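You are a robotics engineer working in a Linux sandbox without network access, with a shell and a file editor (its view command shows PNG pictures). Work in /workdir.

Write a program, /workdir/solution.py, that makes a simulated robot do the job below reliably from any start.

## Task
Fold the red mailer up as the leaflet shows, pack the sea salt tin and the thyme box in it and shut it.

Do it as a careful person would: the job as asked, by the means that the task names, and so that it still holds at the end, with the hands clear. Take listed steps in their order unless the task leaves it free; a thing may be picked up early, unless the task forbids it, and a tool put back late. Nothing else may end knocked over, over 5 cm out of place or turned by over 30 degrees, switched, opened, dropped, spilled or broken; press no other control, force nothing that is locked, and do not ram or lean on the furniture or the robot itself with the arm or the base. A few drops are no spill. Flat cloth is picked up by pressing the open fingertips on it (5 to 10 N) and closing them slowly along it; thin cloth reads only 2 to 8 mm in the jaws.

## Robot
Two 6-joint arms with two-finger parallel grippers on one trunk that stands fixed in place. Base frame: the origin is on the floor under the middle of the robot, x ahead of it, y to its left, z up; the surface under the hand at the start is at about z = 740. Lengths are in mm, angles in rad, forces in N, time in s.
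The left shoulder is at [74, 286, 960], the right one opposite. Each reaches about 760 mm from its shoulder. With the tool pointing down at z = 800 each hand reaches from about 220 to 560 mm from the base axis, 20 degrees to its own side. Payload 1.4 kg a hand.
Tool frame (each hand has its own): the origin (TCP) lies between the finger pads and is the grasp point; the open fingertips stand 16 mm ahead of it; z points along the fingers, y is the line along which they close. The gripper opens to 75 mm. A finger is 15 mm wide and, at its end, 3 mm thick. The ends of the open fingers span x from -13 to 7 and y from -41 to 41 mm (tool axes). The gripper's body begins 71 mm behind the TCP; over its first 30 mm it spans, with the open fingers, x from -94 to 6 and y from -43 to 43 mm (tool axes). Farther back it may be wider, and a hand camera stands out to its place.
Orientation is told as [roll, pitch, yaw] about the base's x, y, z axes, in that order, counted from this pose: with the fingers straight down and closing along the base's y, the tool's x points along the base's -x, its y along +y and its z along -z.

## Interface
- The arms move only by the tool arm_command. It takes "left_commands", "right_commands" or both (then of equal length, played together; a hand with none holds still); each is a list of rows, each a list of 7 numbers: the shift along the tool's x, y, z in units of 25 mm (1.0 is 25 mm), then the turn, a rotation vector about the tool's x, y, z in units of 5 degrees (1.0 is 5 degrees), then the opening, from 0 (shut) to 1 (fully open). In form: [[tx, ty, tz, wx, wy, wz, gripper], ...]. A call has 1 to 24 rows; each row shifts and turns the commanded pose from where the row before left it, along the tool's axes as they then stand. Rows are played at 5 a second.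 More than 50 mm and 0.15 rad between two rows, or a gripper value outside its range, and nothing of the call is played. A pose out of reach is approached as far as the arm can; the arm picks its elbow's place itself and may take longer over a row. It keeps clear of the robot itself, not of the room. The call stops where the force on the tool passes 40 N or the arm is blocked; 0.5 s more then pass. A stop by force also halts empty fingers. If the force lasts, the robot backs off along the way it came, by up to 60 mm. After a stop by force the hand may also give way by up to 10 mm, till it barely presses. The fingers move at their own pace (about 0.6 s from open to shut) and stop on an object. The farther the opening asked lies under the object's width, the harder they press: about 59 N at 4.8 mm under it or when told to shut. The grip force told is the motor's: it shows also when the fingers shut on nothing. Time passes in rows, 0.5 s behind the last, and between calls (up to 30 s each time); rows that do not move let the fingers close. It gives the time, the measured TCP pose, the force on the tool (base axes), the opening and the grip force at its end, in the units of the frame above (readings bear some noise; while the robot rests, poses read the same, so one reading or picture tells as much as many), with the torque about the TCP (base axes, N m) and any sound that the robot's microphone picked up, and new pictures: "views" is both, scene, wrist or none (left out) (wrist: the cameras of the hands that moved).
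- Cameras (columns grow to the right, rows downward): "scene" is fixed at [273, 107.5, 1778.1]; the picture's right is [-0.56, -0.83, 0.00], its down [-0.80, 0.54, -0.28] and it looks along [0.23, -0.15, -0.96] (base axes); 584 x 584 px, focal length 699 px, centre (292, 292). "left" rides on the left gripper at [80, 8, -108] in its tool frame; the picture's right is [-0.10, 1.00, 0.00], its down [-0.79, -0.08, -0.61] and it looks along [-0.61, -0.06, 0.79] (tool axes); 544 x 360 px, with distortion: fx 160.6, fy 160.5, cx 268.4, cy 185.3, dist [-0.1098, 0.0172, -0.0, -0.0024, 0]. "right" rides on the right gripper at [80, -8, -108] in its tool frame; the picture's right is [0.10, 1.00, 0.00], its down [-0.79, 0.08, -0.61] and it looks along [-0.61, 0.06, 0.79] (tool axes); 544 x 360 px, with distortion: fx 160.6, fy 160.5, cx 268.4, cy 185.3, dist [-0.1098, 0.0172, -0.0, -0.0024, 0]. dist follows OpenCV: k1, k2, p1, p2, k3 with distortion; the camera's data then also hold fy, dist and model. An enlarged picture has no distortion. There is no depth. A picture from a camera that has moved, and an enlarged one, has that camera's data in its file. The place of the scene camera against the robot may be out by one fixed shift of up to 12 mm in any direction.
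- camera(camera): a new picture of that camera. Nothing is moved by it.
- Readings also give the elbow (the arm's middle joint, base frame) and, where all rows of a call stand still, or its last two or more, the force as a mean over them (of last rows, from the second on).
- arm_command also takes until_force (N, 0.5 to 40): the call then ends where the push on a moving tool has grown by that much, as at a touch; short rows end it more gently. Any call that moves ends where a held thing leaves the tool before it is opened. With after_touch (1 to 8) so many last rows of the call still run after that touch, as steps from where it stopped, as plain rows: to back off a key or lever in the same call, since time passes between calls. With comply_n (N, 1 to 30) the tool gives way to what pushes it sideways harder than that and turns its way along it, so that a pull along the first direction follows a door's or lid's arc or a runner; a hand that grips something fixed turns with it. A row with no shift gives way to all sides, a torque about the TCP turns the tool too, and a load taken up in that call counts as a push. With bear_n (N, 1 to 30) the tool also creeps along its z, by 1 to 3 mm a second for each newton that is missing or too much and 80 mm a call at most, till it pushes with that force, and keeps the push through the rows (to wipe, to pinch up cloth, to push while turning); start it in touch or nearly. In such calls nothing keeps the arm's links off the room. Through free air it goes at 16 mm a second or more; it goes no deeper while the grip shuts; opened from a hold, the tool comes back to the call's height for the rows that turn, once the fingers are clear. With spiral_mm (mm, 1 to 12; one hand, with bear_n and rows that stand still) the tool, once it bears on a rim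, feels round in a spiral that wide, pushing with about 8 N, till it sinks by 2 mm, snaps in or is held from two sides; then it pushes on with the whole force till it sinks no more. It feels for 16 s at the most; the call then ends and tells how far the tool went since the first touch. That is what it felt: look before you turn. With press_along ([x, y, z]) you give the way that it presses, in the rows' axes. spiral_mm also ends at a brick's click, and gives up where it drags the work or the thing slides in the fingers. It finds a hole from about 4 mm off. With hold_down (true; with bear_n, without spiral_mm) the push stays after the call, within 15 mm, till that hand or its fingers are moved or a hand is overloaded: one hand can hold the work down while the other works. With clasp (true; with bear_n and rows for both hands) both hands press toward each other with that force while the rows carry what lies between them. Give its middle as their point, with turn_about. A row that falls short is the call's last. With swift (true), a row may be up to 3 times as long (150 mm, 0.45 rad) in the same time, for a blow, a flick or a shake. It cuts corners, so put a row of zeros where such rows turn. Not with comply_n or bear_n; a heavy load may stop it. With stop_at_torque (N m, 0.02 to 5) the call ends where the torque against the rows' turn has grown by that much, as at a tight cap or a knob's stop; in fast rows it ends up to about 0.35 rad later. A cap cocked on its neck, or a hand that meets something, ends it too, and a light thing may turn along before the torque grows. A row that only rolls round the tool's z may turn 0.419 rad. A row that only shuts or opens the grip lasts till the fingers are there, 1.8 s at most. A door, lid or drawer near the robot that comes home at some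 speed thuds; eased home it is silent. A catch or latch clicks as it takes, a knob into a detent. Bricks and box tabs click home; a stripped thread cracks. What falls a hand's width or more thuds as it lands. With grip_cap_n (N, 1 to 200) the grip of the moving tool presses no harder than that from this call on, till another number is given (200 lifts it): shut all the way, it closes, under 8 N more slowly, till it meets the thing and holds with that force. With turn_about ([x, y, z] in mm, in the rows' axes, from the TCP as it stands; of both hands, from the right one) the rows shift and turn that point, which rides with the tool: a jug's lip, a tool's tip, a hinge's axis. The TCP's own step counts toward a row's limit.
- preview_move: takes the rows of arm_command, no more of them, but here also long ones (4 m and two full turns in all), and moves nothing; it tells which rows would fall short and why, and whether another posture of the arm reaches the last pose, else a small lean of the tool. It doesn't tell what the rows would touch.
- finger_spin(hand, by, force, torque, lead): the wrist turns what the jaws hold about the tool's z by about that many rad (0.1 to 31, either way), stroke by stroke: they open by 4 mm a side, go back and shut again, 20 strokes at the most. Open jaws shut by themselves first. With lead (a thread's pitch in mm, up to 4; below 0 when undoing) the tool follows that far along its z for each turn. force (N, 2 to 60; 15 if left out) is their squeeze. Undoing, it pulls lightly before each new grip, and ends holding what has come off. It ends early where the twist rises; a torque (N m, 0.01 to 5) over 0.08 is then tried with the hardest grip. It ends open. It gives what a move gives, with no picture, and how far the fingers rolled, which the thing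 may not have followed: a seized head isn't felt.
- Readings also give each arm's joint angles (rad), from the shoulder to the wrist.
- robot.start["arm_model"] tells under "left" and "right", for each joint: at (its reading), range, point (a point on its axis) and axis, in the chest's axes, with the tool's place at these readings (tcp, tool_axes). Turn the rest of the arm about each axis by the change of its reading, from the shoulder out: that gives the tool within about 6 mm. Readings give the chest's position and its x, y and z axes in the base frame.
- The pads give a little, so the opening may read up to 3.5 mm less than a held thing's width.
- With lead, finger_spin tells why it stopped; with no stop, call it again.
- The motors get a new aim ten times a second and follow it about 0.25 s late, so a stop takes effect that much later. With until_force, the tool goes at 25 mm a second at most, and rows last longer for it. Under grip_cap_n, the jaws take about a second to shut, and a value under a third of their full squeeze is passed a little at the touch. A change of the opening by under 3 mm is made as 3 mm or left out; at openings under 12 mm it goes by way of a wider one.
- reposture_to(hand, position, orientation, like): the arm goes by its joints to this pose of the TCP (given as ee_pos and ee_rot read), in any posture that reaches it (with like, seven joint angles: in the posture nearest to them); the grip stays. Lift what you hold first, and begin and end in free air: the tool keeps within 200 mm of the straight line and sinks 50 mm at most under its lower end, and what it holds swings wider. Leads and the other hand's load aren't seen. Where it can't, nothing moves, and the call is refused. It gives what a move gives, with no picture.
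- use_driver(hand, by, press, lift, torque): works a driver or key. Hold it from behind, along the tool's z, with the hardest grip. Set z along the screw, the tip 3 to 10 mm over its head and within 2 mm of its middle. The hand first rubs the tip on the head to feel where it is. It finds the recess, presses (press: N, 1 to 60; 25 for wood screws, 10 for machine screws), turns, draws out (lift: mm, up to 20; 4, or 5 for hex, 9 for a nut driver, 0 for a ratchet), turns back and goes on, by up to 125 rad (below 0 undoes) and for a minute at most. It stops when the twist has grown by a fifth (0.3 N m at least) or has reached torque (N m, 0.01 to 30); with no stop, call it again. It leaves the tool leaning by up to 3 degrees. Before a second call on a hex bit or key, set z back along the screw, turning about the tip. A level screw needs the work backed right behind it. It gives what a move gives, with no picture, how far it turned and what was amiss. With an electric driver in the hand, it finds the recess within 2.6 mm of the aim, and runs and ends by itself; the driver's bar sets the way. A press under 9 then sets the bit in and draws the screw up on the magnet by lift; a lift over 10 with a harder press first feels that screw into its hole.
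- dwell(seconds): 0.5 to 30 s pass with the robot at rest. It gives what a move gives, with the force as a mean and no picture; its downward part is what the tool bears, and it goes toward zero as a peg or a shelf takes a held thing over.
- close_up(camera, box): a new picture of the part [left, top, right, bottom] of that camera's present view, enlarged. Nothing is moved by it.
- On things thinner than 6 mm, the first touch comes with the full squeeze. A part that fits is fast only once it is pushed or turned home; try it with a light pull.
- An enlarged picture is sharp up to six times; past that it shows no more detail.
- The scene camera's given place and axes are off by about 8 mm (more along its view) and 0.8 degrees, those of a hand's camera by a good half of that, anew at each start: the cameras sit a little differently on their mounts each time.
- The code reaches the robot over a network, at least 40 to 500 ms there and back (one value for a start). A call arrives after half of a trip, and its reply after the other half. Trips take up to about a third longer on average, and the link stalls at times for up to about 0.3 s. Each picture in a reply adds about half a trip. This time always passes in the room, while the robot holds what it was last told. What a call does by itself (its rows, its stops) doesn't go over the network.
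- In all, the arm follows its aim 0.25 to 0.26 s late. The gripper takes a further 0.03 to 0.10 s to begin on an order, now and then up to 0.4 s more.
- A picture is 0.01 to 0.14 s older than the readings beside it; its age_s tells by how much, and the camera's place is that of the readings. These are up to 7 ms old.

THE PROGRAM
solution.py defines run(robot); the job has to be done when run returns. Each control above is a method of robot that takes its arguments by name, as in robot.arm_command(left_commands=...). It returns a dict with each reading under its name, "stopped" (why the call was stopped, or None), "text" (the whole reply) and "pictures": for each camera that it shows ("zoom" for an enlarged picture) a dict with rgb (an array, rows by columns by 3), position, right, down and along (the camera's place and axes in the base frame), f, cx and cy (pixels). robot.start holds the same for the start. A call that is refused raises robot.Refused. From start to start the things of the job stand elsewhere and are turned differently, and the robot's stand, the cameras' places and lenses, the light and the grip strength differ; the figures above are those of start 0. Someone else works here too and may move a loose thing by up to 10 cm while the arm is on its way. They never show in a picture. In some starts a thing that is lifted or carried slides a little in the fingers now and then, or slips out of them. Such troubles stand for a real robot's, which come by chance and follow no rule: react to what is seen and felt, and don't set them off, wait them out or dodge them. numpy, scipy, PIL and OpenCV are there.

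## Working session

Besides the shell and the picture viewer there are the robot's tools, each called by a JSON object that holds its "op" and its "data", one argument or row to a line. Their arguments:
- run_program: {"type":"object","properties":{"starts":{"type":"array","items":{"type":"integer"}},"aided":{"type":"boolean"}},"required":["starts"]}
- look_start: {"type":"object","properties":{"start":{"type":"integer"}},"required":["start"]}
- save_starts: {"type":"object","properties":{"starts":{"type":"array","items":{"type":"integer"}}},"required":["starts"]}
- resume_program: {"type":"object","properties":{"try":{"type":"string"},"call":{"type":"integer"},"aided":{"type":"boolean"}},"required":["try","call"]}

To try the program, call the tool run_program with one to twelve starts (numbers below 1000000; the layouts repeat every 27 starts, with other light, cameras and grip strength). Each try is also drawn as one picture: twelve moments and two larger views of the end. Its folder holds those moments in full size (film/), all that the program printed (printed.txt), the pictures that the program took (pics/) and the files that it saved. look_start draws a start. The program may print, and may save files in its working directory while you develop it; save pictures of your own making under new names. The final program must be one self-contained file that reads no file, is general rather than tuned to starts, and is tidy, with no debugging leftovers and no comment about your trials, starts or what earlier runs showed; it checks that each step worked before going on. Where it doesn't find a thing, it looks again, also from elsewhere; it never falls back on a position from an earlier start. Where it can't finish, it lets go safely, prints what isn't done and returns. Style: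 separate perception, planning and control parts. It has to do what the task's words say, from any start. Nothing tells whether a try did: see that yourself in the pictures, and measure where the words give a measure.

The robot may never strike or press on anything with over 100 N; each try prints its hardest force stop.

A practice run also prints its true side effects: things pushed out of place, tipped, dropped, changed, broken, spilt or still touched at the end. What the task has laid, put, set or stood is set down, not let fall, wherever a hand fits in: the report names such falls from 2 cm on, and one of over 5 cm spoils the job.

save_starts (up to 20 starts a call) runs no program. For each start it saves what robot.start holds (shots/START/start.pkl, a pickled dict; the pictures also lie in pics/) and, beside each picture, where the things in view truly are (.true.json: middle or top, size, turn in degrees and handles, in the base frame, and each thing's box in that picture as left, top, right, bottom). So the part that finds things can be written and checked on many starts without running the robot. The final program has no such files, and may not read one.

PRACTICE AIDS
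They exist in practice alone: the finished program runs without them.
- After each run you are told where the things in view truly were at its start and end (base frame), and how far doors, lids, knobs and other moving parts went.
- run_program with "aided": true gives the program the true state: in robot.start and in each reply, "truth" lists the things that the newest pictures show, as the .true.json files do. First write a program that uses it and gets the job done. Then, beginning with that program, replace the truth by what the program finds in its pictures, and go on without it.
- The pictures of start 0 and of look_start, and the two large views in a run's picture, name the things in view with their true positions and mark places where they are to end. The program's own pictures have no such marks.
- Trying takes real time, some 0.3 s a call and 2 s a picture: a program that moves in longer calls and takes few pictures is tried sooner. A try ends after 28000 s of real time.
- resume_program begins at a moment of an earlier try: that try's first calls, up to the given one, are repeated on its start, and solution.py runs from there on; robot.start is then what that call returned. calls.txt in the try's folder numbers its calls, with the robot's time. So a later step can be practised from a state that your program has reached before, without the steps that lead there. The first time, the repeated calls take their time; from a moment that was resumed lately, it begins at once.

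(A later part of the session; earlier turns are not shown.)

```bash
cd /workdir && sed -n 1,330p src/job.py
```

```text
class Worker:
    """Keeps track of the mailer and the items, and has the hands' basic skills."""

    def __init__(self, robot):
        self.rig = Rig(robot)
        self.arms = self.rig.arms
        self.eyes = Eyes(self.rig)
        self.state = {**FLAT, 'x': 385, 'y': 0, 'yaw': -90}
        self.expected = {}
        self.locked = {('top', -1): 0, ('top', 1): 0}
        self.places = {}
        self.holds = {}
        self.bench = None

    def go(self, s, *moves, within=None):
        """Queue moves that are given in the mailer's frame, or within another."""
        where = footing(self.state) if within is None else within
        for move in moves:
            self.arms[s].to(*move._replace(goal=None if move.goal is None else where @ move.goal,
                                           force=where[:3, :3] @ move.force))

    def do(self, s, moves, **options):
        self.go(s, *moves)
        self.rig.play(**options)

    def reach(self, s, moves, within=2, tries=3):
        self.go(s, *moves)
        self.rig.settle(self.arms[s], within=within, tries=tries)

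    def approach(self, s, moves):
        """Bring a hand up to the mailer, and make sure that this is still where it was."""
        before = footing(self.state)
        self.reach(s, moves)
        self.look()
        if apart(before, footing(self.state)) > 7:
            raise Trouble('the mailer has moved')

    def touch(self, s, hand, force):
        self.arms[s].to(hand, step=4).to(force=-force * Z, rows=4)

    def lift_off(self, s, height=70):
        arm = self.arms[s].to(rows=3)
        arm.to(up(12, arm.aim), step=6).to(up(height - 12, arm.aim))

    def stand_by(self, *sides, where=WATCH):
        middle = place(np.clip(self.state['x'], 375, 440), np.clip(self.state['y'], -120, 120), -90)
        for s in sides or self.arms:
            if s not in self.holds:
                self.arms[s].to(middle @ tilted(s, *where), 0)

    def let_go(self, *sides):
        """Open the hands that hold the mailer and take them away from it."""
        for s in sides or self.arms:
            if held := self.holds.pop(s, None):
                arm = self.arms[s].to(rows=3).to(gap=30, rows=3)
                arm.to(up(60, arm.aim) if held == 'front' else back_off(80, arm.aim), step=15)
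                self.stand_by(s)
                self.rig.play()

    def withdraw(self):
        """From wherever they are, the hands set down what they carry, open a little and back away."""
        for s, arm in sorted(self.arms.items(), key=lambda pair: pair[0] in self.holds):
            held = self.holds.pop(s, None)
            with contextlib.suppress(Trouble):
                if held in ITEMS:
                    self.set_down(held, 85)
            with contextlib.suppress(Trouble):
                arm.to(arm.pose, rows=2).to(gap=min(STROKE, arm.width + 20), rows=3)
                arm.to(up(10, back_off(60, arm.aim)), step=12).to(up(40, arm.aim))
                self.rig.play(grip_cap_n=200)
            with contextlib.suppress(Trouble):
                self.stand_by(s)
                self.rig.play()

    def overview(self, where):
        for s, arm in self.arms.items():
            arm.to(place(385, 0, -90) @ tilted(s, *where), 0)
        return self.eyes.views()

    def survey(self):
        """Find the flat blank, calibrate arms and cameras on it, find the items and map the counter."""
        for where in SURVEYS:
            views = self.overview(where)
            for s, arm in self.arms.items():
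                for hand in CALIBRATION + SURVEYS[:1]:
                    arm.to(place(385, 0, -90) @ tilted(s, *hand), step=40)
                    views.append(self.eyes.view(arm.side))
            views.append(self.eyes.view('scene'))
            if state := self.eyes.calibrate(views):
                break
        else:
            raise Trouble('the flat mailer was not found')
        self.state = state
        for item in ITEMS:
            self.search(item, views[-1:])
        self.bench = Bench(*map_counter(views, state, self.places.values()))

    def look(self):
        """Bring the mailer's state up to date from where the hands are; failing that, search for it."""
        guess = {**self.state, **self.expected}
        points = np.vstack(footprint(self.state) + footprint(guess))
        locked = {**self.locked, 'front': 89.5} if 'front' in self.holds.values() else self.locked
        state = track_mailer(self.eyes.views(points), self.state, self.expected, locked)
        state = state or track_mailer(self.eyes.views(), self.state, self.expected, locked, 120)
        if not state:
            raise Trouble('the mailer was lost from sight')
        self.state, self.expected = state, {}

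    def review(self):
        self.stand_by()
        self.look()

    def recover(self):
        """Get clear and find the mailer again, if need be from elsewhere."""
        self.withdraw()
        for where in [WATCH] + SURVEYS:
            with contextlib.suppress(Trouble):
                self.stand_by(where=where)
                return self.look()
        raise Trouble('the mailer was not found')

    def sight(self, item, guess):
        """The item's pose, if a close-up shows it near a guess; the hand's own camera counts first when near."""
        arm = self.arms[item.side]
        near = np.linalg.norm((arm.aim - guess)[:3, 3]) < 180
        for name in (arm.side, 'scene') if near else ('scene', arm.side):
            if view := self.eyes.view(name, apply(guess, ROUND_ITEM)):
                where, clear = fit_item([view], item, guess, LYING)
                if clear > 0.5:
                    return where
        return None

    def search(self, item, views=()):
        """Find an item on the counter, in views at hand or else in new ones from several places."""
        for batch in itertools.chain([views], map(self.overview, SURVEYS)):
            for view in batch:
                guess, match = search_item(view, item)
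                if match > 0.12 and (where := self.sight(item, guess)) is not None:
                    self.places[item] = where
                    return
        raise Trouble(f'the {item.name} was not found')

    def confirm(self, item, where):
        """Where the item lies, a hand being about to touch it; trouble if that is not where it was."""
        self.places.pop(item, None)
        seen = self.sight(item, where)
        if seen is not None:
            self.places[item] = seen
        if seen is None or apart(seen, where) > 25:
            raise Trouble(f'the {item.name} has moved')
        return seen

    def slide(self, paths, force):
        """The hands press their fingertips down and take what is under them along the paths."""
        rows = max(steps_between(*path[:2], 12, 0.1) for path in paths.values())
        for s, path in paths.items():
            self.touch(s, path[0], force)
            pushes = [force * (0.6 * unit(apply(b, TIP) - apply(a, TIP)) - Z) for a, b in zip(path, path[1:])]
            self.arms[s].to(force=pushes[0], rows=2)
            for hand, push in zip(path[1:], pushes):
                self.arms[s].to(hand, force=push, rows=rows)
        self.rig.play()
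        for s in paths:
            self.arms[s].to(self.arms[s].pose, force=-force * Z, rows=2)
            self.lift_off(s)

    def pick(self, item):
        """Take an item off the counter, first sliding it into reach if need be."""
        arm = self.arms[item.side]
        for _ in range(3):
            if item not in self.places:
                self.search(item)
            where, ease = easier_end(arm.model, self.places[item], self.state)
            if ease > 0.12:
                break
            way = way_into_reach(arm.model, where, self.state, self.bench.taken)
            self.rig.settle(arm.to(up(40, pull_path(arm.model, where, way)[0]), 0))
            path = pull_path(arm.model, self.confirm(item, where), way)
            del self.places[item]
            self.rig.settle(arm.to(up(8, path[0])))
            self.slide({item.side: path}, 6)
        else:
            raise Trouble(f'the {item.name} is out of reach')
        arm.to(up(90, where @ ITEM_GRASP), STROKE).to(up(45, where @ ITEM_GRASP))
        grasp = self.confirm(item, where) @ ITEM_GRASP
        del self.places[item]
        self.rig.settle(arm.to(up(22, grasp)))
        self.rig.settle(arm.to(grasp), tries=2)
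        arm.to(gap=0, rows=0).to(rows=6)
        self.rig.play(grip_cap_n=12)
        self.holds[item.side] = item
        arm.to(up(12, grasp), step=6)
        self.check_held(item)

    def check_held(self, item):
        self.rig.play()
        if abs(self.arms[item.side].width - item.width) > 8:
            self.holds.pop(item.side, None)
            raise Trouble(f'the {item.name} is not in the hand')

    def set_down(self, item, height):
        """Carry the item in hand at a height to a place out of the way, and lay it there."""
        arm = self.arms[item.side]
        where = self.bench.parking(arm.model, arm.aim, self.bench.needed(footing(self.state)))
        arm.to(up(COUNTER + height - (arm.aim @ inverse(ITEM_GRASP))[2, 3], arm.aim), step=15)
        arm.to(up(height, where @ ITEM_GRASP), step=20).to(up(12, where @ ITEM_GRASP), step=15)
        self.rig.settle(arm, within=3)
        self.check_held(item)
        arm.to(where @ ITEM_GRASP, force=-2 * Z, step=4).to(gap=item.width - 3, rows=0).to(gap=STROKE, rows=4)
        arm.to(up(80, arm.aim), step=20)
        self.holds.pop(item.side, None)
        self.confirm(item, where)

    def hold_front(self, s, goal):
        """A hand takes the mailer by its front wall, moves it to the goal and holds it down there."""
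        if self.holds.get(s) == 'front':
            return
        if self.holds:
            self.let_go()
            self.look()
        self.approach(s, [Move(up(55, on_front_wall(s, self.state['front'])), 34)])
        self.reach(s, [Move(on_front_wall(s, self.state['front']), step=12)], 1.5, 2)
        self.do(s, [Move(gap=0, rows=7), Move(rows=2)], grip_cap_n=200)
        self.holds[s] = 'front'
        self.move_by_front(s, goal)
        self.go(s, Move(force=-18 * Z, rows=4))
        self.look()
        if apart(footing(self.state), goal) > 20:
            raise Trouble('the front wall is not held')

    def move_by_front(self, s, goal):
        self.expected.update(spot_of(goal))
        for k in range(1, 5):
            self.go(s, Move(on_front_wall(s, 89.5)), within=mix(footing(self.state), goal, k / 4))
        self.rig.settle(self.arms[s])

    def hold_tuck(self, s):
        """A hand takes the tuck by its faces."""
        def grasp():
            return on_tuck(s, self.state['lid'], self.state['tuck'], self.state['back'])

        self.approach(s, [Move(shift(s * 50 * X) @ back_off(70, grasp()), 40), Move(back_off(55, grasp()))])
        self.do(s, [Move(grasp(), step=12), Move(gap=0, rows=8), Move(rows=2)], grip_cap_n=200)
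        self.holds[s] = 'tuck'

    def hold_side_wall(self):
        """The left hand holds the mailer down by the top of its side wall."""
        self.let_go()
        self.review()
        self.approach(-1, [Move(shift(-70 * X) @ up(30, WALL_HOLDER), 0), Move(up(10, WALL_HOLDER), step=15)])
        self.reach(-1, [Move(up(6, WALL_HOLDER))], 1.5)
        self.touch(-1, footing(self.state) @ WALL_HOLDER, 20)
        self.holds[-1] = 'side'

    def push_through(self, s, stages, within, seconds):
        """Push a flap round stage by stage, and hold it there till its crease has set."""
        for stage in stages:
            self.reach(s, stage, within, 1)
        self.rig.ask('dwell', seconds=seconds)


class Job(Worker):
    """The steps of the leaflet, each with the check that tells whether it is done."""

    def __init__(self, robot):
        super().__init__(robot)
        self.packed = set()
        self.limits = {(flap, s): angle for flap, angle in OVERFOLDS.items() for s in (-1, 1)}
        self.pressed_home = False

    def steps(self):
        """Each step's name, check and action."""
        def step(name, check, action, *arguments):
            return name, functools.partial(check, *arguments), functools.partial(action, *arguments)

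        def past(angle):
            return lambda hinge: self.state[hinge] > angle

        yield 'look round', lambda: self.bench, self.survey
        for item in ITEMS:
            yield step(f'put the {item.name} aside', self.is_aside, self.put_aside, item)
        for panel in FLIPS:
            yield step('break the creases', self.is_flipped, self.flip, panel)
        yield 'raise the front wall', lambda: self.state['front'] > 68, self.raise_front
        yield 'break the back crease', lambda: self.state['back'] > 9, self.break_back
        yield 'raise the back wall', lambda: self.state['back'] > 82, self.raise_back
        for s in (1, -1):
            for ear in EAR_HAND:
                yield step('fold the ears in', past(84), self.fold_ear, (ear, s))
            yield step('raise the outer walls', past(28), self.lift_side, ('outer', s))
            yield step('roll the side walls in', self.is_rolled, self.roll_side, s)
        for item in ITEMS:
            yield step(f'pack the {item.name}', self.packed.__contains__, self.pack, item)
        yield 'fold the tuck', lambda: self.state['tuck'] > 50, self.fold_tuck
        for s in (-1, 1):
            yield step('fold the wings', past(86), self.fold_wing, ('wing', s))
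        yield 'shut the lid', self.is_shut, self.shut

    def complete(self, check, action, tries=5):
        """Act until the check holds, starting afresh after any trouble."""
        reason = 'it does not hold'
        for _ in range(tries):
            if check():
                return
            try:
                action()
            except Trouble as trouble:
                reason = trouble
                self.recover()
        if not check():
            raise Trouble(reason)

    def is_aside(self, item):
        return item in self.places and not (cover(item_corners(item, self.places[item]), 3)
                                            & self.bench.needed(footing(self.state))).any()

    def put_aside(self, item):
        self.pick(item)
        self.set_down(item, 12)
        self.stand_by(item.side)

    def bring_blank(self):
        """Two fingertips drag the blank to where it is first folded."""
        for _ in range(8):
            if apart(footing(self.state), self.bench.flip) < 20:
                return
            before, goal = footing(self.state), self.bench.next_stroke(footing(self.state))
            paths = drag_paths(self.state, goal)
```

```bash
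cd /workdir && sed -n 330,630p src/job.py
```

```text
            paths = drag_paths(self.state, goal)
            for s, path in paths.items():
                self.arms[s].to(up(80, path[0]), 0).to(up(8, path[0]), step=15)
            self.rig.settle(*self.arms.values(), within=2)
            self.look()
            if apart(before, footing(self.state)) > 12:
                raise Trouble('the mailer has moved')
            self.expected.update(spot_of(goal))
            self.slide(paths, 11)
            self.review()
        raise Trouble('the blank does not follow the fingers')

    def is_flipped(self, panel):
        return np.degrees(np.arccos(panel_poses(self.state)[panel][2, 2])) > (9 if panel in CENTRAL else 13)

    def flip(self, panel):
        self.bring_blank()
        s, moves = FLIPS[panel][0], flip_moves(panel)
        self.approach(s, moves['approach'])
        self.reach(s, moves['approach'][1:], 1.5)
        self.expected[panel] = 17
        self.do(s, moves['press'])
        self.do(s, moves['squeeze'], grip_cap_n=15)
        self.do(s, moves['swing'])
        self.do(s, moves['release'], grip_cap_n=15)
        self.review()

    def raise_front(self):
        self.bring_blank()

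        def plan():
            back = inverse(footing(self.state))
            return front_moves(self.state['front'], back @ self.bench.swing, back @ self.bench.flip)

        self.approach(-1, plan()['approach'])
        moves = plan()
        self.expected.update(spot_of(self.bench.flip), front=82)
        self.do(-1, moves['fork'])
        self.do(-1, moves['grasp'], grip_cap_n=200)
        self.do(-1, moves['fold'])
        self.rig.ask('dwell', seconds=12)
        self.reach(-1, moves['return'])
        self.do(-1, moves['release'])
        self.review()

    def break_back(self):
        """One hand holds the back wall on the counter; the other swings the floor up till the crease yields."""
        self.hold_front(-1, self.bench.flip)
        self.reach(1, [Move(up(70, BACK_HOLDER), 0), Move(up(8, BACK_HOLDER), step=15)])
        self.touch(1, footing(self.state) @ BACK_HOLDER, 26)
        self.rig.play()
        self.expected.update(back=20, tip=18)
        self.reach(-1, [floor_swing(angle) for angle in range(0, 53, 13)], 4, 2)
        self.rig.ask('dwell', seconds=6)
        self.do(-1, [Move(floor_swing(26).goal, step=8)])
        self.lift_off(1, 90)
        self.stand_by(1)
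        self.rig.play()
        self.go(-1, floor_swing(0))
        self.move_by_front(-1, self.bench.push)
        self.let_go()
        self.look()

    def raise_back(self):
        if apart(footing(self.state), self.bench.push) > 35:
            self.hold_front(-1, self.bench.push)
            self.let_go()
            self.look()
        moves = back_moves()
        self.approach(-1, [Move(up(110, FLOOR_HOLDER), 0), Move(up(40, FLOOR_HOLDER))])
        self.expected.update(back=82, tip=0)
        self.reach(-1, [Move(up(8, FLOOR_HOLDER), step=15)], 3)
        self.touch(-1, footing(self.state) @ FLOOR_HOLDER, 28)
        self.reach(1, moves['approach'], 3)
        self.go(1, *moves['enter'])
        self.push_through(1, moves['stages'], 5, 0.5)
        force = 3
        for _ in range(6):
            self.do(1, [back_push(138, force)])
            self.expected.update(back=139, lid=0)
            self.look()
            lack = 144.5 - overfold(self.state)
            if lack < 1.5:
                break
            force += min(4, lack / 1.5)
        self.rig.ask('dwell', seconds=12)
        self.expected.update(back=86, lid=0)
        self.do(1, moves['release'])
        self.lift_off(-1, 110)
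        self.review()

    def limit(self, flap):
        """How far to push a flap so that it springs back to a right angle: farther, if once was not enough."""
        if self.state[flap] > 74:
            self.limits[flap] = min(170, self.limits[flap] + min(12, (92 - self.state[flap]) / SET))
        return self.limits[flap]

    def fold_ear(self, ear):
        s = ear[1]
        self.hold_front(-s, self.bench.fold)
        moves = ear_moves(*ear, self.state, self.limit(ear))
        self.expected[ear] = 89
        self.reach(s, moves['approach'], 3, 2)
        self.push_through(s, moves['stages'], 3, 12)
        self.do(s, moves['release'])
        self.review()

    def lift_side(self, wall):
        s = wall[1]
        self.hold_front(-s, self.bench.fold)
        moves = lift_moves(s, self.state['inner', s])
        self.expected[wall] = 40
        self.reach(s, moves['approach'], 2, 2)
        self.do(s, moves['enter'])
        self.reach(s, moves['raise'], 4, 1)
        self.do(s, moves['release'])
        self.review()

    def is_rolled(self, s):
        return ('outer', s) in self.locked

    def latch(self, s, moves):
        """Squeeze the double wall and draw its inner half down. Tells whether the tabs clicked home."""
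        arm, clicks = self.arms[s], self.rig.clicks
        self.reach(s, moves['straddle'], 3, 2)
        if arm.miss()[2] > 8:
            raise Trouble('the side wall is not between the fingers')
        self.do(s, moves['narrow'], grip_cap_n=200)
        self.do(s, moves['squeeze'])
        for grip, phase in ((6, 'ease'), (9, 'regrip'), (4, 'regrip')):
            for stroke in [moves[phase]] + [[move] for move in moves['draw']]:
                if self.rig.clicks < clicks + 2:
                    self.do(s, stroke, grip_cap_n=grip)
        arm.to(arm.pose, rows=3)
        self.rig.play(grip_cap_n=2)
        self.do(s, [Move(gap=40, rows=6)], grip_cap_n=200)
        arm.to(up(70, arm.aim))
        return self.rig.clicks > clicks

    def seat(self, s):
        """Press a side wall's top level; if the fingers slip off it, once more a little to the other side."""
        u = 82.5
        for _ in range(3):
            self.reach(s, seat_moves(s, u)['approach'])
            self.do(s, seat_moves(s, u)['press'])
            across, _, height = self.arms[s].miss() @ footing(self.state)[:3, :3]
            self.lift_off(s, 30)
            if height > -6:
                break
            u -= np.copysign(3, s * across)

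    def roll_side(self, s):
        self.hold_front(-s, self.bench.fold)
        if not self.is_rolled(-s):
            self.expected.update(back=86)
            for moves in upright_moves(s, self.state).values():
                self.do(s, moves)
        moves = roll_moves(s, self.state['outer', s], curled=('top', s) not in self.locked)
        self.expected.update({('outer', s): 52, ('top', s): 30, ('inner', s): 73})
        if self.state['outer', s] < 75:
            self.reach(s, moves['approach'], 2, 2)
            self.locked.pop(('top', s), None)
            self.push_through(s, moves['stages'], 4, 8)
        else:
            self.reach(s, moves['above'])
        if not self.latch(s, moves):
            return self.review()
        done = {('outer', s): 90, ('top', s): 94, ('inner', s): 86, **{(ear, s): 90 for ear in EAR_HAND}}
        self.expected.update(done, back=89)
        self.seat(s)
        self.review()
        if self.state['outer', s] > 84:
            self.locked.update(done, front=89.5, back=89.5)

    def pack(self, item):
        if apart(footing(self.state), self.bench.pack) > 15:
            self.let_go()
            self.hold_front(1, self.bench.pack)
        self.let_go()
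        where = self.places[item] if item in self.places else self.peek(item)
        if not lies_inside(where, self.state):
            self.carry_in(item)
            where = self.peek(item)
        if lies_inside(where, self.state) and not lies_neatly(item, where, self.state):
            path = stow_path(item, self.places.pop(item), self.state)
            self.rig.settle(self.arms[item.side].to(up(80, path[0]), 24).to(up(8, path[0]), step=12))
            self.slide({item.side: path}, 4)
            where = self.peek(item)
        if lies_inside(where, self.state):
            self.packed.add(item)
        self.review()

    def peek(self, item):
        """Where an item lies, looking into the box first."""
        self.stand_by(item.side, where=PEEK)
        self.look()
        if (where := self.sight(item, footing(self.state) @ berth(item))) is None:
            self.search(item, self.eyes.views())
        else:
            self.places[item] = where
        return self.places[item]

    def carry_in(self, item):
        s, arm = item.side, self.arms[item.side]
        self.pick(item)
        for stage in ('beside', 'over'):
            self.approach(s, pack_moves(item, ITEM_GRASP)[stage])
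            self.check_held(item)
        held = arm.pose @ inverse(ITEM_GRASP)
        seen, clear = fit_item(self.eyes.views(apply(held, ROUND_ITEM)), item, held, IN_HAND)
        moves = pack_moves(item, inverse(seen) @ arm.pose if clear > 0.42 else ITEM_GRASP)
        self.reach(s, moves['align'], 1.5)
        self.check_held(item)
        self.reach(s, moves['lower'], 1.5, 2)
        self.do(s, moves['rest'])
        del self.holds[s]
        self.do(s, moves['release'])

    def fold_tuck(self):
        self.hold_front(-1, self.bench.pack)
        self.hold_tuck(1)
        moves = tuck_moves(1)
        self.expected.update(lid=-5, tuck=68)
        self.do(1, moves['fold'])
        self.rig.ask('dwell', seconds=10)
        self.reach(1, moves['return'], 3, 2)
        self.do(1, [Move(force=-10 * Z, rows=3)])
        self.let_go(-1)
        self.look()

    def fold_wing(self, wing):
        s = wing[1]
        if self.holds.get(-s) != 'tuck':
            self.let_go()
            self.look()
            self.hold_tuck(-s)
            self.expected.update(lid=-5, tuck=68)
            self.reach(-s, [Move(on_tuck(-s, -5, 70))], 3, 2)
            self.go(-s, Move(force=-10 * Z, rows=3))
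            self.look()
        moves = wing_moves(s, self.state, self.limit(wing))
        self.expected[wing] = 93
        self.reach(s, moves['approach'], 3, 2)
        self.push_through(s, moves['stages'], 2.5, 12)
        self.do(s, moves['release'])
        self.review()

    def is_tucked(self):
        return self.state['lid'] > 57 and self.state['tuck'] > np.interp(self.state['lid'], [60, 85], [92, 78])

    def is_shut(self):
        return self.pressed_home and self.is_tucked() and self.state['lid'] > 81

    def steer_tuck(self, moves):
        self.reach(1, moves['approach'])
        self.expected.update(lid=68, tuck=103)
        self.do(1, moves['bend'])
        self.do(1, moves['pinch'], grip_cap_n=8)
        for stage in moves['steer']:
            self.reach(1, stage, 4, 2)
        self.do(1, moves['change'], grip_cap_n=200)
        self.look()
        if not self.is_tucked():
            self.expected.update(lid=35, tuck=68)
            raise Trouble('the tuck is not inside')

    def shut(self):
        self.hold_side_wall()
        if self.state['lid'] < 5:
            self.expected.update(lid=17)
            self.do(1, lean_moves())
            self.look()
        moves = lid_moves(self.state)
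        if self.is_tucked():
            self.reach(1, moves['above'], 3)
        else:
            self.steer_tuck(moves)
        self.expected.update(lid=91, tuck=89)
        self.do(1, moves['lower'])
        self.do(1, moves['press'])
        self.rig.ask('dwell', seconds=12)
        self.pressed_home = self.arms[1].miss()[2] < 4
        self.lift_off(1, 60)
        self.let_go()
        self.review()


def run(robot):
    job = Job(robot)
    steps = list(job.steps())
    for number, (_, check, action) in enumerate(steps):
        try:
            job.complete(check, action)
        except Trouble as trouble:
            job.withdraw()
            print(f'Stopped: {trouble}. Not done:', ', '.join(dict.fromkeys(step[0] for step in steps[number:])))
            return
    print('The mailer is folded, packed and shut.')
```

```bash
cd /workdir && cat src/see.py
```

```text
# ---------------------------------------------------------------- perception

RED = 0.2
BORDER_PANEL, BORDER_POINT, BORDER_NORMAL, BORDER_CUT = border_points()
MOVED_BY = np.array([[key not in PANELS or hangs_on(name, key) for key in FREEDOMS] for name in PANELS])
SLABS = [np.vstack([np.insert(ConvexHull(panel[3]).equations, 2, 0, 1), (0, 0, -1, 0), (0, 0, 1, -BOARD)])
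         for panel in PANELS.values()]


def project(lens, local):
    """Pixels of points given in a camera's axes."""
    x, y = np.moveaxis(local[..., :2] / np.maximum(local[..., 2:], 3), -1, 0)
    if 'dist' in lens:
        k1, k2, p1, p2, _ = lens['dist']
        square = np.minimum(x * x + y * y, 9)
        scale = 1 + k1 * square + k2 * square ** 2 + np.clip(2 * p1 * y + 2 * p2 * x, -0.1, 0.1)
        x, y = x * scale + p2 * square, y * scale + p1 * square
    return np.stack([lens['cx'] + lens['f'] * x, lens['cy'] + lens.get('fy', lens['f']) * y], -1) - 0.5


def sample(image, pixels):
    """An image at a table of pixels; zero outside it."""
    pixels = np.clip(pixels, -9, 9999).astype(np.float32)
    return cv2.remap(image, pixels[..., 0], pixels[..., 1], cv2.INTER_LINEAR)


def paint(mask, pixels, value=1):
    hull = cv2.convexHull(np.round(np.clip(pixels, -2e4, 2e4) * 8).astype(np.int32))
    cv2.fillConvexPoly(mask, hull, value, cv2.LINE_8, 3)


class View:
    """A picture, the place of its camera, how unsure that is, and which part the robot does not hide."""

    SHRINK = 3

    def __init__(self, name, picture, locate, solids, slack=1):
        self.name, self.lens, self.locate, self.slack = name, picture, locate, slack
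        self.pose = locate()[0]
        self.rgb = cv2.GaussianBlur(picture['rgb'].astype(np.float32), (0, 0), 0.7)
        r, g, b = np.moveaxis(self.rgb, -1, 0)
        self.red = (r - 2 * g + b) / (r + g + 40)
        self.clear = np.ones_like(r)
        for solid in solids:
            local = apply(inverse(self.pose), solid)
            if np.linalg.norm(local.mean(0)) > 60 and local[:, 2].max() > 10:
                paint(self.clear, project(picture, local), 0)
        self.clear = cv2.erode(self.clear, np.ones((7, 7)), borderValue=0)
        vote = np.where(self.red > RED, 1, -self.clear).astype(np.float32)
        self.vote = cv2.resize(vote, None, fx=1 / self.SHRINK, fy=1 / self.SHRINK, interpolation=cv2.INTER_AREA)

    def pixels(self, points):
        return project(self.lens, apply(inverse(self.pose), points))

    def colours(self, points):
        """Logarithms of red, green and blue at a table of points; nan where the view does not show them."""
        pixels = self.pixels(points)
        seen = (sample(self.clear, pixels) > 0.9) & ((points - self.pose[:3, 3]) @ self.pose[:3, 2] > 20)
        return np.where(seen[..., None], np.log(sample(self.rgb, pixels) + 12), np.nan)


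def climb(score, start, steps, rounds):
    """Pattern search: better the entries of a dict one at a time, with steps that halve each round."""
    best, top = dict(start), score(start)
    for level in range(rounds):
        for _ in range(4):
            before = top
            for key, sign in itertools.product(steps, (1, -1)):
                while (value := score(trial := {**best, key: best[key] + sign * steps[key] / 2 ** level})) > top:
                    best, top = trial, value
            if top == before:
                break
    return best, top


@functools.lru_cache(8)
def folded_corners(angles):
    poses = panel_poses(dict(zip(HINGES, angles)))
    parts = [apply(poses[name], np.insert(panel[3], 2, BOARD / 2, 1)) for name, panel in PANELS.items()]
    return np.vstack(parts), np.cumsum([len(part) for part in parts])[:-1]


def footprint(state):
    """The corners of each panel in the base frame."""
    points, cuts = folded_corners(tuple(state[name] for name in HINGES))
    return np.split(apply(frame(state), points), cuts)


def silhouette(view, state):
    points, cuts = folded_corners(tuple(state[name] for name in HINGES))
    mask = np.zeros_like(view.vote)
    for part in np.split((view.pixels(apply(frame(state), points)) + 0.5) / view.SHRINK - 0.5, cuts):
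        paint(mask, part)
    return mask


def overlap(views, state):
    """Red pixels, less others, inside the outline that the mailer would have."""
    return sum(float(np.vdot(silhouette(view, state), view.vote)) for view in views)


def search_mailer(views, state):
    """The place on the counter, and the turn, at which a mailer folded like this matches the views best."""
    score = functools.partial(overlap, views)
    seeds = [max(({**state, 'x': x, 'y': y, 'yaw': yaw} for x in range(280, 600, 60) for y in range(-270, 300, 60)),
                 key=score) for yaw in range(-180, 180, 20)]
    return max((climb(score, seed, {'x': 24, 'y': 24, 'yaw': 8}, 3) for seed in sorted(seeds, key=score)[-5:]),
               key=lambda found: found[1])[0]


def first_hit(eye, targets, poses):
    """For rays from the eye: how far before each target the first panel is met; minus infinity for none."""
    share = np.full(len(targets), np.inf)
    for panel, faces in zip(poses, SLABS):
        faces = faces @ inverse(panel)
        rates = (targets - eye) @ faces[:, :3].T + 1e-9
        along = -(faces[:, :3] @ eye + faces[:, 3]) / rates
        enters, leaves = np.where(rates < 0, along, 0).max(1), np.where(rates > 0, along, np.inf).min(1)
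        share = np.where(enters < leaves, np.minimum(share, enters), share)
    return (1 - share) * np.linalg.norm(targets - eye, axis=1)


def border_of(poses):
    """The points round all panels of the folded mailer, their outward normals and those of their panels' faces."""
    rots = poses[BORDER_PANEL, :3, :3]
    return (np.einsum('nij,nj->ni', rots, BORDER_POINT) + poses[BORDER_PANEL, :3, 3],
            np.einsum('nij,nj->ni', rots, BORDER_NORMAL), rots[:, :, 2])


def red_cuts(view, poses):
    """At how many points the view should show the board's pale cut edge, and shows only red."""
    eye, (points, normals, faces) = view.pose[:3, 3], border_of(poses)
    shown = BORDER_CUT & ((normals * unit(eye - points)).sum(1) > 0.7) & (first_hit(eye, points, poses) < 2)
    across = points[:, None] + np.arange(-4, 5)[:, None] * faces[:, None]
    return (shown & (sample(view.red, view.pixels(across)).min(1) > RED)).sum()


def red_borders(view, poses):
    """Points at which the view should show red ending: their panel numbers, places and outward directions."""
    eye, (points, normals, faces) = view.pose[:3, 3], border_of(poses)
    sight = unit(eye - points)
    aspect = (faces * sight).sum(1)
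    facing = np.sign(aspect)[:, None]
    outward = unit(np.cross(np.cross(faces, normals), sight)) * facing
    points = points + BOARD / 2 * np.where(BORDER_CUT[:, None], faces * facing, outward)
    shows_cut = BORDER_CUT & ((normals * sight).sum(1) > 0.55)
    beside = first_hit(eye, points + 3.5 * outward, poses)
    seen = (first_hit(eye, points, poses) < 2) & np.where(shows_cut, beside < -4, np.isinf(beside))
    seen &= np.abs(aspect) > 0.1
    seen &= (sample(view.clear, view.pixels(points)[None])[0] > 0.9) & ((points - eye) @ view.pose[:3, 2] > 30)
    return BORDER_PANEL[seen], points[seen], outward[seen]


def border_offsets(view, points, outward, reach):
    """How far (mm) outside each point the red really ends, nan if not within reach, and the size of a pixel there."""
    grain = 1 / np.linalg.norm(view.pixels(points + outward) - view.pixels(points), axis=1).clip(0.2)
    scale = np.maximum(1, grain)
    steps = np.arange(-reach - 1.5, reach + 1.6, 0.5)
    pixels = view.pixels(points[:, None] + steps[:, None] * (outward * scale[:, None])[:, None])
    red, clear = sample(view.red, pixels) - RED, sample(view.clear, pixels)
    inner, outer = red[:, 3:-3], red[:, 4:-2]
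    ends = (inner > 0) & (outer <= 0) & (red[:, :-6] > 0) & (red[:, 6:] < -0.04) & (clear[:, 6:] > 0.9)
    places = np.where(ends, steps[3:-3] + 0.5 * inner / np.maximum(inner - outer, 1e-6), np.inf)
    nearest = places[np.arange(len(places)), np.abs(places).argmin(1)]
    return np.where(np.isinf(nearest), np.nan, nearest * scale), grain


def freedom_twists(state, poses):
    """For each freedom of the mailer, the velocity at the base's origin and the spin that one unit of it gives."""
    pivot = apply(poses[0], np.copysign(HALF_DEPTH, state['tip']) * Y)
    axles = [((state['x'], state['y'], 0), Z), (pivot, -poses[0, :3, 0]), (pivot, poses[0, :3, 1])]
    axles += [(apply(panel, (*PANELS[name][1], BOARD / 2)), panel[:3, :2] @ PANELS[name][2])
              for name, panel in zip(HINGES, poses[1:])]
    return np.vstack([np.eye(3, 6), np.radians([[*np.cross(point, axis), *axis] for point, axis in axles])])


def fit_mailer(views, state, prior, spreads, reaches, unknown=None):
    """Gauss-Newton fit of the mailer's borders to the views.

    Each view may be a little off. unknown maps cameras to (errors, means, spreads); those errors are fitted in place.
    Gives the state, and for each view how many points of the border were found and how many were sought.
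    """
    unknown = unknown or {}
    values = {'mailer': np.array([state[key] for key in FREEDOMS], float)}
    means, widths = [[prior[key] for key in FREEDOMS]], [[spreads[key] for key in FREEDOMS]]
    for view in views:
        values[view] = np.zeros(7)
        means.append(np.zeros(7))
        widths.append([0.3] * 6 + [0.5] if view.name == 'scene' else [*np.repeat([0.7, 2.3], 3) * view.slack, 0.4])
    for name, (errors, mean, spread) in unknown.items():
        values[name] = errors
        means.append(mean)
        widths.append(spread)
    means, weights = np.concatenate(means), 1 / np.concatenate(widths) ** 2
    slots = dict(zip(values, np.split(np.arange(len(means)), np.cumsum([len(part) for part in values.values()]))))
    for reach in reaches:
        state = dict(zip(FREEDOMS, values['mailer']))
        poses = frame(state) @ np.array(list(panel_poses(state).values()))
        twists = freedom_twists(state, poses)
        matrix, pull = np.diag(weights), weights * (means - np.concatenate(list(values.values())))
        tally = np.zeros((len(views), 2))
        for number, view in enumerate(views):
            camera, effects = view.locate()
            view.pose = camera @ nudge(values[view])
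            panels, points, outward = red_borders(view, poses)
            if not len(points):
                continue
            offsets, grain = border_offsets(view, points, outward, reach)
            offsets -= values[view][6] * grain
            noise = np.hypot(0.3 + reach / 6, grain / 2)
            trust = np.nan_to_num(1 / (1 + (offsets / noise / 2) ** 2) ** 2) / noise ** 2
            by_mailer = np.hstack([outward, np.cross(points, outward)]) @ twists.T * MOVED_BY[panels]
            by_camera = -np.hstack([outward, np.cross(points - camera[:3, 3], outward)])
            columns = [by_mailer, by_camera @ nudge_effects(camera), grain[:, None]]
            used = [*slots['mailer'], *slots[view]]
            if view.name in unknown:
                columns.append(by_camera @ effects)
                used += list(slots[view.name])
            slopes = np.hstack(columns)
            matrix[np.ix_(used, used)] += slopes.T @ (slopes * trust[:, None])
            pull[used] += slopes.T @ (trust * np.nan_to_num(offsets))
            tally[number] = (np.abs(offsets) < 2 * noise).sum(), len(offsets)
        change = np.linalg.solve(matrix, pull)
        for key, part in values.items():
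            part += change[slots[key]]
    return dict(zip(FREEDOMS, values['mailer'])), tally


def support(views, state):
    """Points of the mailer's border that the views bear out, less a part of those that they do not."""
    poses = frame(state) @ np.array(list(panel_poses(state).values()))
    total = 0
    for view in views:
        _, points, outward = red_borders(view, poses)
        total -= red_cuts(view, poses)
        if len(points):
            offsets, grain = border_offsets(view, points, outward, 3)
            total += (np.nan_to_num(np.exp(-(offsets / np.hypot(1.5, 1.5 * grain)) ** 2)) - 0.2).sum()
    return total


def refine_mailer(views, state, locked):
    """The best fit near a state, and how many points of its border were found and sought."""
    spreads = {**dict.fromkeys(FREEDOMS, 3), 'x': 8, 'y': 8, **dict.fromkeys([*locked, 'lift', 'roll', 'tip'], 0.3)}
    prior = {**state, **locked, 'lift': 0, 'roll': 0, 'tip': 0}
    if abs(state['tip']) > 2:
        spreads['tip'], spreads['roll'], prior['tip'] = 4, 1, state['tip']
    state, tally = fit_mailer(views, state, prior, spreads, (8, 6, 4, 3, 2, 2))
    return state, *tally.T @ [1 / view.slack for view in views]


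def track_mailer(views, last, expected, locked, radius=0):
    """The mailer's state, from the last one, the changes expected since and the creases that are locked.

    It is sought within a radius of where it should be. Gives None if the views do not bear the result out.
    """
    guess = {**last, **expected, **locked}
    loose = [key for key in HINGES if key in expected and key not in locked]
    steps = {key: step for key, step in dict(x=8, y=8, yaw=4, tip=4, back=6, lid=6).items() if key not in locked}

    def score(state):
        return overlap(views, state) - 0.5 * sum(abs(state[key] - guess[key]) for key in HINGES)

    def improve(state):
        offsets = range(-radius, radius + 1, 40)
        state = max(({**state, 'x': state['x'] + x, 'y': state['y'] + y} for x in offsets for y in offsets), key=score)
        for _ in range(2):
            state = climb(score, state, steps, 2)[0]
            for key in loose:
                state = max([state] + [{**state, key: angle} for angle in range(-20, 151, 10)], key=score)
        return climb(score, state, {**steps, **dict.fromkeys(loose, 8)}, 3)[0]

    rough = max((improve({**{key: guess[key] + share * (last[key] - guess[key]) for key in guess}, **locked})
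                 for share in ((0, 0.5, 1) if expected else (0,))), key=score)
    fits = [refine_mailer(views, start, locked) for start in (rough, guess)]
    state = refine_mailer(views, max(fits, key=lambda fit: 2 * fit[1] - fit[2])[0], locked)[0]
    for key in loose:
        low, high = min(last[key] - 8, state[key] - 24), max(last[key] + 8, state[key] + 24)
        options = [state] + [{**state, key: angle} for angle in np.arange(low, high, 4)]
        state = max(options, key=lambda option: support(views, option) - min(3, abs(option[key] - state[key]) / 5))
    state, found, sought = refine_mailer(views, state, locked)
    return state if found > max(60, 0.65 * sought) else None
```

```bash
cd /workdir && cat off/ev.py && cat dev/h.py && cat src/blank.py
```

```text
"ev.py runglob [rerun filter]: tracker errors by place"
exec(open('/workdir/off/lib.py').read())
import multiprocessing as mp,collections,re
def sh(k): return k[0]+k[-1] if isinstance(k,str) else 'LR'[k[1]>0]+''.join(w[0] for w in k[0].split('_'))
if len(sys.argv)>3: exec(open(sys.argv[3]).read())
_f=fit_mailer
def fit_mailer(*a,**k):
    global TL; r=_f(*a,**k); TL=r; return r
def one(d):
    out=[]
    L=[l for l in looks(os.path.basename(d)) if l.get('truth') and 'last' in l]
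    if os.environ.get('NEG'): L=[{**a,'last':a['got'],'expected':{k:v for k,v in b['expected'].items() if k in HINGES},'where':b['where']} for a,b in zip(L,L[1:]) if a['got'] and b['expected']]
    for l in L:
        g=l['got']; q=0; t0=time.process_time()
        if len(sys.argv)>2:
            if not re.search(sys.argv[2],l['where']): continue
            V=views_of(l); t0=time.process_time(); g=track_mailer(V,l['last'],l['expected'],*l['more']); q=TL[1][:,0].sum()/TL[1][:,1].sum()
        T=l['truth']; e={}
        if g:
            e=spot_of(inverse(footing(T))@frame(g)); e|={sh(k):g[k]-T[k] for k in HINGES if k in T and k in l['expected'] and k[0] not in('top','inner') and not (k[0]=='outer' and 70<T[k]<82)}
        out.append((l['where'].split(':')[0],d.split('start')[1]+':%d'%l['n'],e,q,time.process_time()-t0))
    return out
R=sum(mp.Pool(2).map(one,sorted(glob.glob('/workdir/runs/'+sys.argv[1]))),[]); by=collections.defaultdict(list)
for r in R: by[r[0]].append(r)
for w,rs in by.items():
    P=np.array([np.hypot(r[2]['x'],r[2]['y']) for r in rs if r[2]]); Hh=np.array([abs(v) for r in rs for k,v in r[2].items() if k not in('x','y','yaw')] or [0])
    print(w,len(rs),'pos %.1f/%.1f hinge %.1f/%.0f q%.2f/%.2f t%.1f'%(P.mean(),P.max(),Hh.clip(0,20).mean(),Hh.max(),np.mean([r[3] for r in rs]),min(r[3] for r in rs),np.mean([r[4] for r in rs])),*['%s(%s)'%(r[1],' '.join('%s%.0f'%kv for kv in r[2].items() if abs(kv[1])>(3.5 if len(kv[0])==1 else 5)) or 'LOST') for r in rs if not r[2] or any(abs(v)>(3.5 if len(k)==1 else 5) for k,v in r[2].items())][:9])
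P=np.array([np.hypot(r[2]['x'],r[2]['y']) for r in R if r[2]]); print('ALL',P.mean().round(2),(P>3).sum(),np.mean([r[3] for r in R]).round(3))


import pickle,sys,time,traceback,glob,os
np.set_printoptions(precision=1,suppress=True,linewidth=200)
RESUME=None; STOP=99; PROBE=(); CAMS=('scene',)
SH={k:(k[0]+k[-1] if isinstance(k,str) else 'LR'[k[1]>0]+''.join(w[0] for w in k[0].split('_'))) for k in HINGES}
TN={k:'red mailer '+({'front':'front wall','back':'back wall','lid':'lid','tuck':'tuck flap'}[k] if isinstance(k,str) else ('left ','right ')[k[1]>0]+{'outer':'outer wall','top':'wall top','inner':'inner wall','front_ear':'front ear','back_ear':'back ear','wing':'lid wing'}[k[0]]) for k in HINGES}
class H: probed={}; n=0; truth={}; fresh=set(); G=None; said={}; clock=0; looks=[]; out=[]; tally=None; step=0; job=None
def log(*a): print('[%d %.0f]'%(H.n,H.clock),*a,file=open('log.txt','a'))
def say(t): H.out.append(t); log('##',t)
def where_():
    f=sys._getframe(1); o=[]
    while f:
        if f.f_code.co_name in Job.__dict__ or f.f_code.co_name in('pick','hold_front','hold_tuck','slide','withdraw','search'): o.append('%s:%d'%(f.f_code.co_name,f.f_lineno-f.f_code.co_firstlineno))
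        f=f.f_back
    return o[0] if o else ''
def true_pose(name,turned=0):
    t=H.truth[name]; return H.G@place(*t['centre'][:2],t['yaw']+turned)
_ask=Rig.ask
def ask(s,c,**k):
    H.n+=1
    try: r=_ask(s,c,**k)
    except Trouble as t: log('  ',where_(),'STOP',str(t)[:100]); raise
    H.clock=r.get('clock',H.clock)
    for t in r.get('truth',[]): H.truth[t['name']]=t; H.fresh.add(t['name'])
    for p in r.get('pictures',{}).values(): p['call']=H.n
    if c in('arm_command','dwell'):
        ex=[l[:160] for l in r['text'].split('\n') if not l.startswith(('left_','right_','chest','clock','left joints','right joints','stops so'))]
        R=footing(H.job.state)[:3,:3].T
        log('  ',where_(),*['%s m%d,%d,%d g%.0f F%d,%d,%d'%(a.side[0],*(R@a.miss()).round(),a.width,*(R@a.felt).round()) for a in s.arms.values() if a.side+'_commands' in k],*ex)
        if H.step in PROBE and H.truth and not any(a.rows for a in s.arms.values()):
            M=footing(H.job.state); [H.job.eyes.view(n,apply(M,corners((-170,-90,0),(170,90,170)))) for n in CAMS]; o=[]
            for k in HINGES:
                t=H.truth.get(TN[k],{}).get('now',0)
                if abs(t-H.probed.get(k,0))>1.9: H.probed[k]=t; o.append('%s%.0f'%(SH[k],t))
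            E=spot_of(inverse(M)@true_pose('red mailer'))
            log('P',*o,'@%.0f,%.0f,%.0f'%tuple(E.values()) if max(map(abs,E.values()))>3.5 else '','T%d'%H.truth['red mailer']['tilt'] if H.truth['red mailer']['tilt']>1 else '')
    return r
Rig.ask=ask
def dump(v): return dict(name=v.name,lens={k:x for k,x in v.lens.items() if k!='rgb'},clear=cv2.imencode('.png',v.clear.astype('u1'))[1],pose=v.locate()[0],slack=v.slack)
_fit=fit_mailer
def fit_mailer(*a): r=_fit(*a); H.tally=r[1]; H.fitted=r[0]; return r
_track=track_mailer
def track_mailer(views,last,expected,*a):
    r=_track(views,last,expected,*a); st=H.fitted; T=None
    s=' '.join('%s%d/%d'%(v.name[0],*t) for v,t in zip(views,H.tally))+' @%.0f,%.0f,%.0f t%.0f'%(st['x'],st['y'],st['yaw'],st['tip'])
    if H.truth:
        E=spot_of(inverse(true_pose('red mailer'))@footing(st)); s+=' e%.1f,%.1f,%.1f T%d'%(E['x'],E['y'],E['yaw'],H.truth['red mailer']['tilt'])
        T={k:H.truth[TN[k]]['now'] for k in HINGES if TN[k] in H.fresh}|spot_of(true_pose('red mailer'))|{'tip':H.truth['red mailer']['tilt']}
    for k in HINGES:
        t=(T or {}).get(k,np.nan)
        if k in expected or abs(t-st[k])>4 or abs(st[k]-last[k])>4 or abs(t-H.said.get(k,0))>4: s+=' %s=%.0f(%.0f)'%(SH[k],st[k],t); H.said[k]=t if t==t else st[k]
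    log('LOOK' if r else 'LOST',where_(),s.replace('(nan)','')); H.fresh=set()
    H.looks.append(dict(views=[dump(v) for v in views],last=last,expected=dict(expected),more=(dict(a[0]),*a[1:]),truth=T,where=where_(),n=H.n,got=r)); return r
_fi=fit_item
def fit_item(views,item,where,steps):
    r=_fi(views,item,where,steps); s='%.0f,%.0f,%.0f %.2f'%(*spot_of(r[0]).values(),r[1])
    D=inverse(where)@r[0]; s+=' d%s%s'%(D[:3,3],np.degrees(rotlog(D[:3,:3])))
    if item.name in H.truth:
        t=H.truth[item.name]; s+=' e%s tilt%d uv%s'%(apply(r[0],9*Z)-apply(H.G,t['centre']),t.get('tilt',0),apply(inverse(true_pose('red mailer'))@H.G,t['centre']))
    log('ITEM',where_(),item.name[:3],s); H.looks.append(dict(views=[dump(v) for v in views],item=item.side,guess=where,steps=steps,n=H.n)); return r
_cal=Eyes.calibrate
def calibrate(s,views):
    r=_cal(s,views); say('cal%.2f'%(H.tally[:,0].sum()/H.tally[:,1].sum())+('' if r else '!')); log(H.tally.T)
    if r and H.truth: t=H.truth['red mailer']; H.G=footing(r)@inverse(place(*t['centre'][:2],t['yaw'])); log('gauge',footing(r)[:2,3]-t['centre'][:2],r['yaw']-t['yaw'])
    H.looks.append(dict(views=[dump(v)|dict(args=getattr(v.locate,'args',None)) for v in views],cal=r,truth=dict(H.truth),n=H.n)); return r
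Eyes.calibrate=calibrate
def save(job):
    job.rig.play()
    pickle.dump(dict(job={k:v for k,v in job.__dict__.items() if k not in('rig','arms','eyes','bench','places','packed','holds')},bench=job.bench and (job.bench.edge,job.bench.taken),places={i.side:p for i,p in job.places.items()},packed=[i.side for i in job.packed],holds=job.holds,
      arms={k:({n:getattr(a,n) for n in('command','sense','trim','force','at','aim','gap')},a.model.errors) for k,a in job.arms.items()},scene=job.eyes.scene_errors,H=(H.n,H.truth,H.G,H.said)),open('state_%d.pkl'%H.step,'wb'))
def run(robot):
    first=0; t0=time.time()
    if RESUME:
        d=glob.glob('/workdir/runs/%s'%RESUME[0])[0]; first=RESUME[1]; S=pickle.load(open(d+'/state_%d.pkl'%first,'rb'))
        robot.start.update(pickle.load(open(d+'/start.pkl','rb')))
    pickle.dump(dict(robot.start),open('start.pkl','wb')); H.job=job=Job(robot)
    if RESUME:
        job.__dict__.update(S['job']); job.bench=Bench(*S['bench']); job.places={ITEMS[s>0]:p for s,p in S['places'].items()}; job.packed={ITEMS[s>0] for s in S['packed']}; job.holds=S['holds']; job.eyes.scene_errors[:]=S['scene']; H.n,H.truth,H.G,H.said=S['H']
        for k,a in job.arms.items(): a.__dict__.update(S['arms'][k][0]); e=S['arms'][k][1]; a.model.errors[:]=e if len(e)==30 else np.insert(e,21,[0,0,0])
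        job.rig.ask('dwell',seconds=.5); globals().get('PATCH',id)(job)
    try:
        for H.step,(name,check,action) in list(enumerate(job.steps()))[first:STOP]:
            save(job); log('STEP',H.step,name); k=[0]
            def act():
                k[0]+=1
                if k[0]>1: say('%d#%d'%(H.step,k[0]))
                try: action()
                except Trouble as t:
                    tb=[f for f in traceback.extract_tb(t.__traceback__) if f.name in Job.__dict__ or f.name in('pick','hold_front','hold_tuck')]
                    say('%d!%s:%s'%(H.step,tb[-1].name if tb else '',str(t).replace('the force on the tool passed its limit','force')[:60])); raise
            job.complete(check,act)
            if H.step==0: b=job.bench; log('bench',b.edge,b.flip[:2,3])
        H.step+=1; save(job); say('DONE')
    except Trouble as t: say('FAILED %d %s'%(H.step,str(t)[:40])); job.withdraw()
    except Exception: say(traceback.format_exc()[-500:])
    pickle.dump(H.looks,open('looks.pkl','wb')); print(' | '.join(H.out),'n=%d'%H.n)


# ---------------------------------------------------------------- the mailer
# Mailer frame: origin under the middle of its floor, u to the right, v toward the lid, w up.

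COUNTER = 740.0
BOARD = 3.0
HALF_DEPTH = 52.5
SET = 0.59          # the share of a fold that stays when the crease springs back

# name: (parent, point on the crease, direction of the crease, outline), all in the flat blank.
CENTRAL = {
    'floor': (None, None, None, [(88.2, -52.5), (88.2, 52.5)]),
    'front': ('floor', (0, -52.5), (-1, 0), [(0, -101.6), (6, -103.4), (9.7, -107.3), (11, -112.5),
                                            (85, -112.5), (85, -52.5)]),
    'back': ('floor', (0, 52.5), (1, 0), [(85, 52.5), (85, 113.6)]),
    'lid': ('back', (0, 113.6), (1, 0), [(77, 113.6), (77, 215.2)]),
    'tuck': ('lid', (0, 215.2), (1, 0), [(72.1, 215.2), (72.1, 247.6), (70.5, 255.5), (66.3, 262.2),
                                        (58.4, 267.6), (50.2, 269.2)]),
}
LATERAL = {
    'outer': ('floor', (88.2, 0), (0, -1), [(88.2, -52.3), (93.3, -53.7), (149.3, -53.7), (149.3, 53.7),
                                           (93.3, 53.7), (88.2, 52.3)]),
    'top': ('outer', (149.3, 0), (0, -1), [(149.3, -49.4), (156, -49.1), (156, 49.1), (149.3, 49.4)]),
    'inner': ('top', (156, 0), (0, -1), [(156, -49.1), (214, -46.4), (214, 46.4), (156, 49.1)]),
    'front_ear': ('front', (85, 0), (0, -1), [(85, -110.6), (107.3, -109.3), (132.6, -94.9), (132.6, -59.6),
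                                             (128.8, -55.8), (85, -55.8)]),
    'back_ear': ('back', (85, 0), (0, -1), [(85, 55.8), (128.8, 55.8), (132.6, 59.6), (132.6, 94.9),
                                           (107.3, 109.3), (85, 110.6)]),
    'wing': ('lid', (77, 0), (0, -1), [(77, 116.3), (85.5, 117.4), (94.3, 121), (103.3, 127.4), (110.8, 134.6),
                                      (120, 146), (128.1, 158.4), (128.1, 189.5), (77, 208)]),
}


def all_panels():
    """Both halves of the blank; the panels of the sides are named (name, -1) and (name, 1)."""
    panels = {}
    for name, (parent, point, axis, half) in CENTRAL.items():
        outline = half + [(-u, v) for u, v in half[::-1] if u]
        panels[name] = (parent, point, axis, np.array(outline, float))
    for name, (parent, point, axis, outline) in LATERAL.items():
        for s in (-1, 1):
            panels[name, s] = (parent if parent in CENTRAL else (parent, s), (s * point[0], 0), (0, s * axis[1]),
                               np.array([(s * u, v) for u, v in outline[::s]], float))
    return panels


PANELS = all_panels()
HINGES = list(PANELS)[1:]
FREEDOMS = ['x', 'y', 'lift', 'yaw', 'tip', 'roll'] + HINGES
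FLAT = dict.fromkeys(FREEDOMS, 0.0)


def place(x, y, yaw):
    return pose(turn(Z, yaw), [x, y, COUNTER])


def footing(state):
    return place(state['x'], state['y'], state['yaw'])


def frame(state):
    """The pose of the mailer's floor. A half-made mailer may tip about its back or front crease."""
    tilt = rotvec(np.radians([-state['tip'], state['roll'], 0]))
    return footing(state) @ shift(state['lift'] * Z) @ about(np.copysign(HALF_DEPTH, state['tip']) * Y, tilt)


def panel_poses(angles):
    """For each panel the pose that takes it from the flat blank to its folded place (angles in degrees)."""
    poses = {'floor': np.eye(4)}
    for name in HINGES:
        parent, point, axis, _ = PANELS[name]
        poses[name] = poses[parent] @ about((*point, BOARD / 2), turn((*axis, 0), angles.get(name, 0)))
    return poses


def border_points(spacing=5):
    """Points round all panels of the blank: panel number, place, outward normal, and whether on a cut edge."""
    rows = []
    outlines = [panel[3].astype(np.float32) for panel in PANELS.values()]
    for number, outline in enumerate(outlines):
        for a, b in zip(outline, np.roll(outline, -1, 0)):
            count = int(np.linalg.norm(b - a) / spacing)
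            normal = unit([b[1] - a[1], a[0] - b[0]])
            for point in a + np.outer(np.arange(count) + 0.5, b - a) / max(count, 1):
                cut = all(cv2.pointPolygonTest(other, tuple(point + normal), False) < 0 for other in outlines)
                on_tab = abs(point[0]) > 213 and 14 < abs(point[1]) < 40
                if not on_tab:
                    rows.append((number, (*point, BOARD / 2), (*normal, 0), cut))
    return [np.array(column) for column in zip(*rows)]


def hangs_on(name, hinge):
    return name is not None and (name == hinge or hangs_on(PANELS[name][0], hinge))


# An item's frame: origin under its middle, y along its length. Its hue weighs red, green and blue.
Item = collections.namedtuple('Item', 'name side width length label hue')
ITEMS = [Item('sea salt tin', -1, 52, 84, (42, 73), (-1, 0, 1)),
         Item('thyme box', 1, 48, 90, (39, 79), (-0.8, 1.2, -0.4))]
ITEM_HEIGHT = 18.0
```

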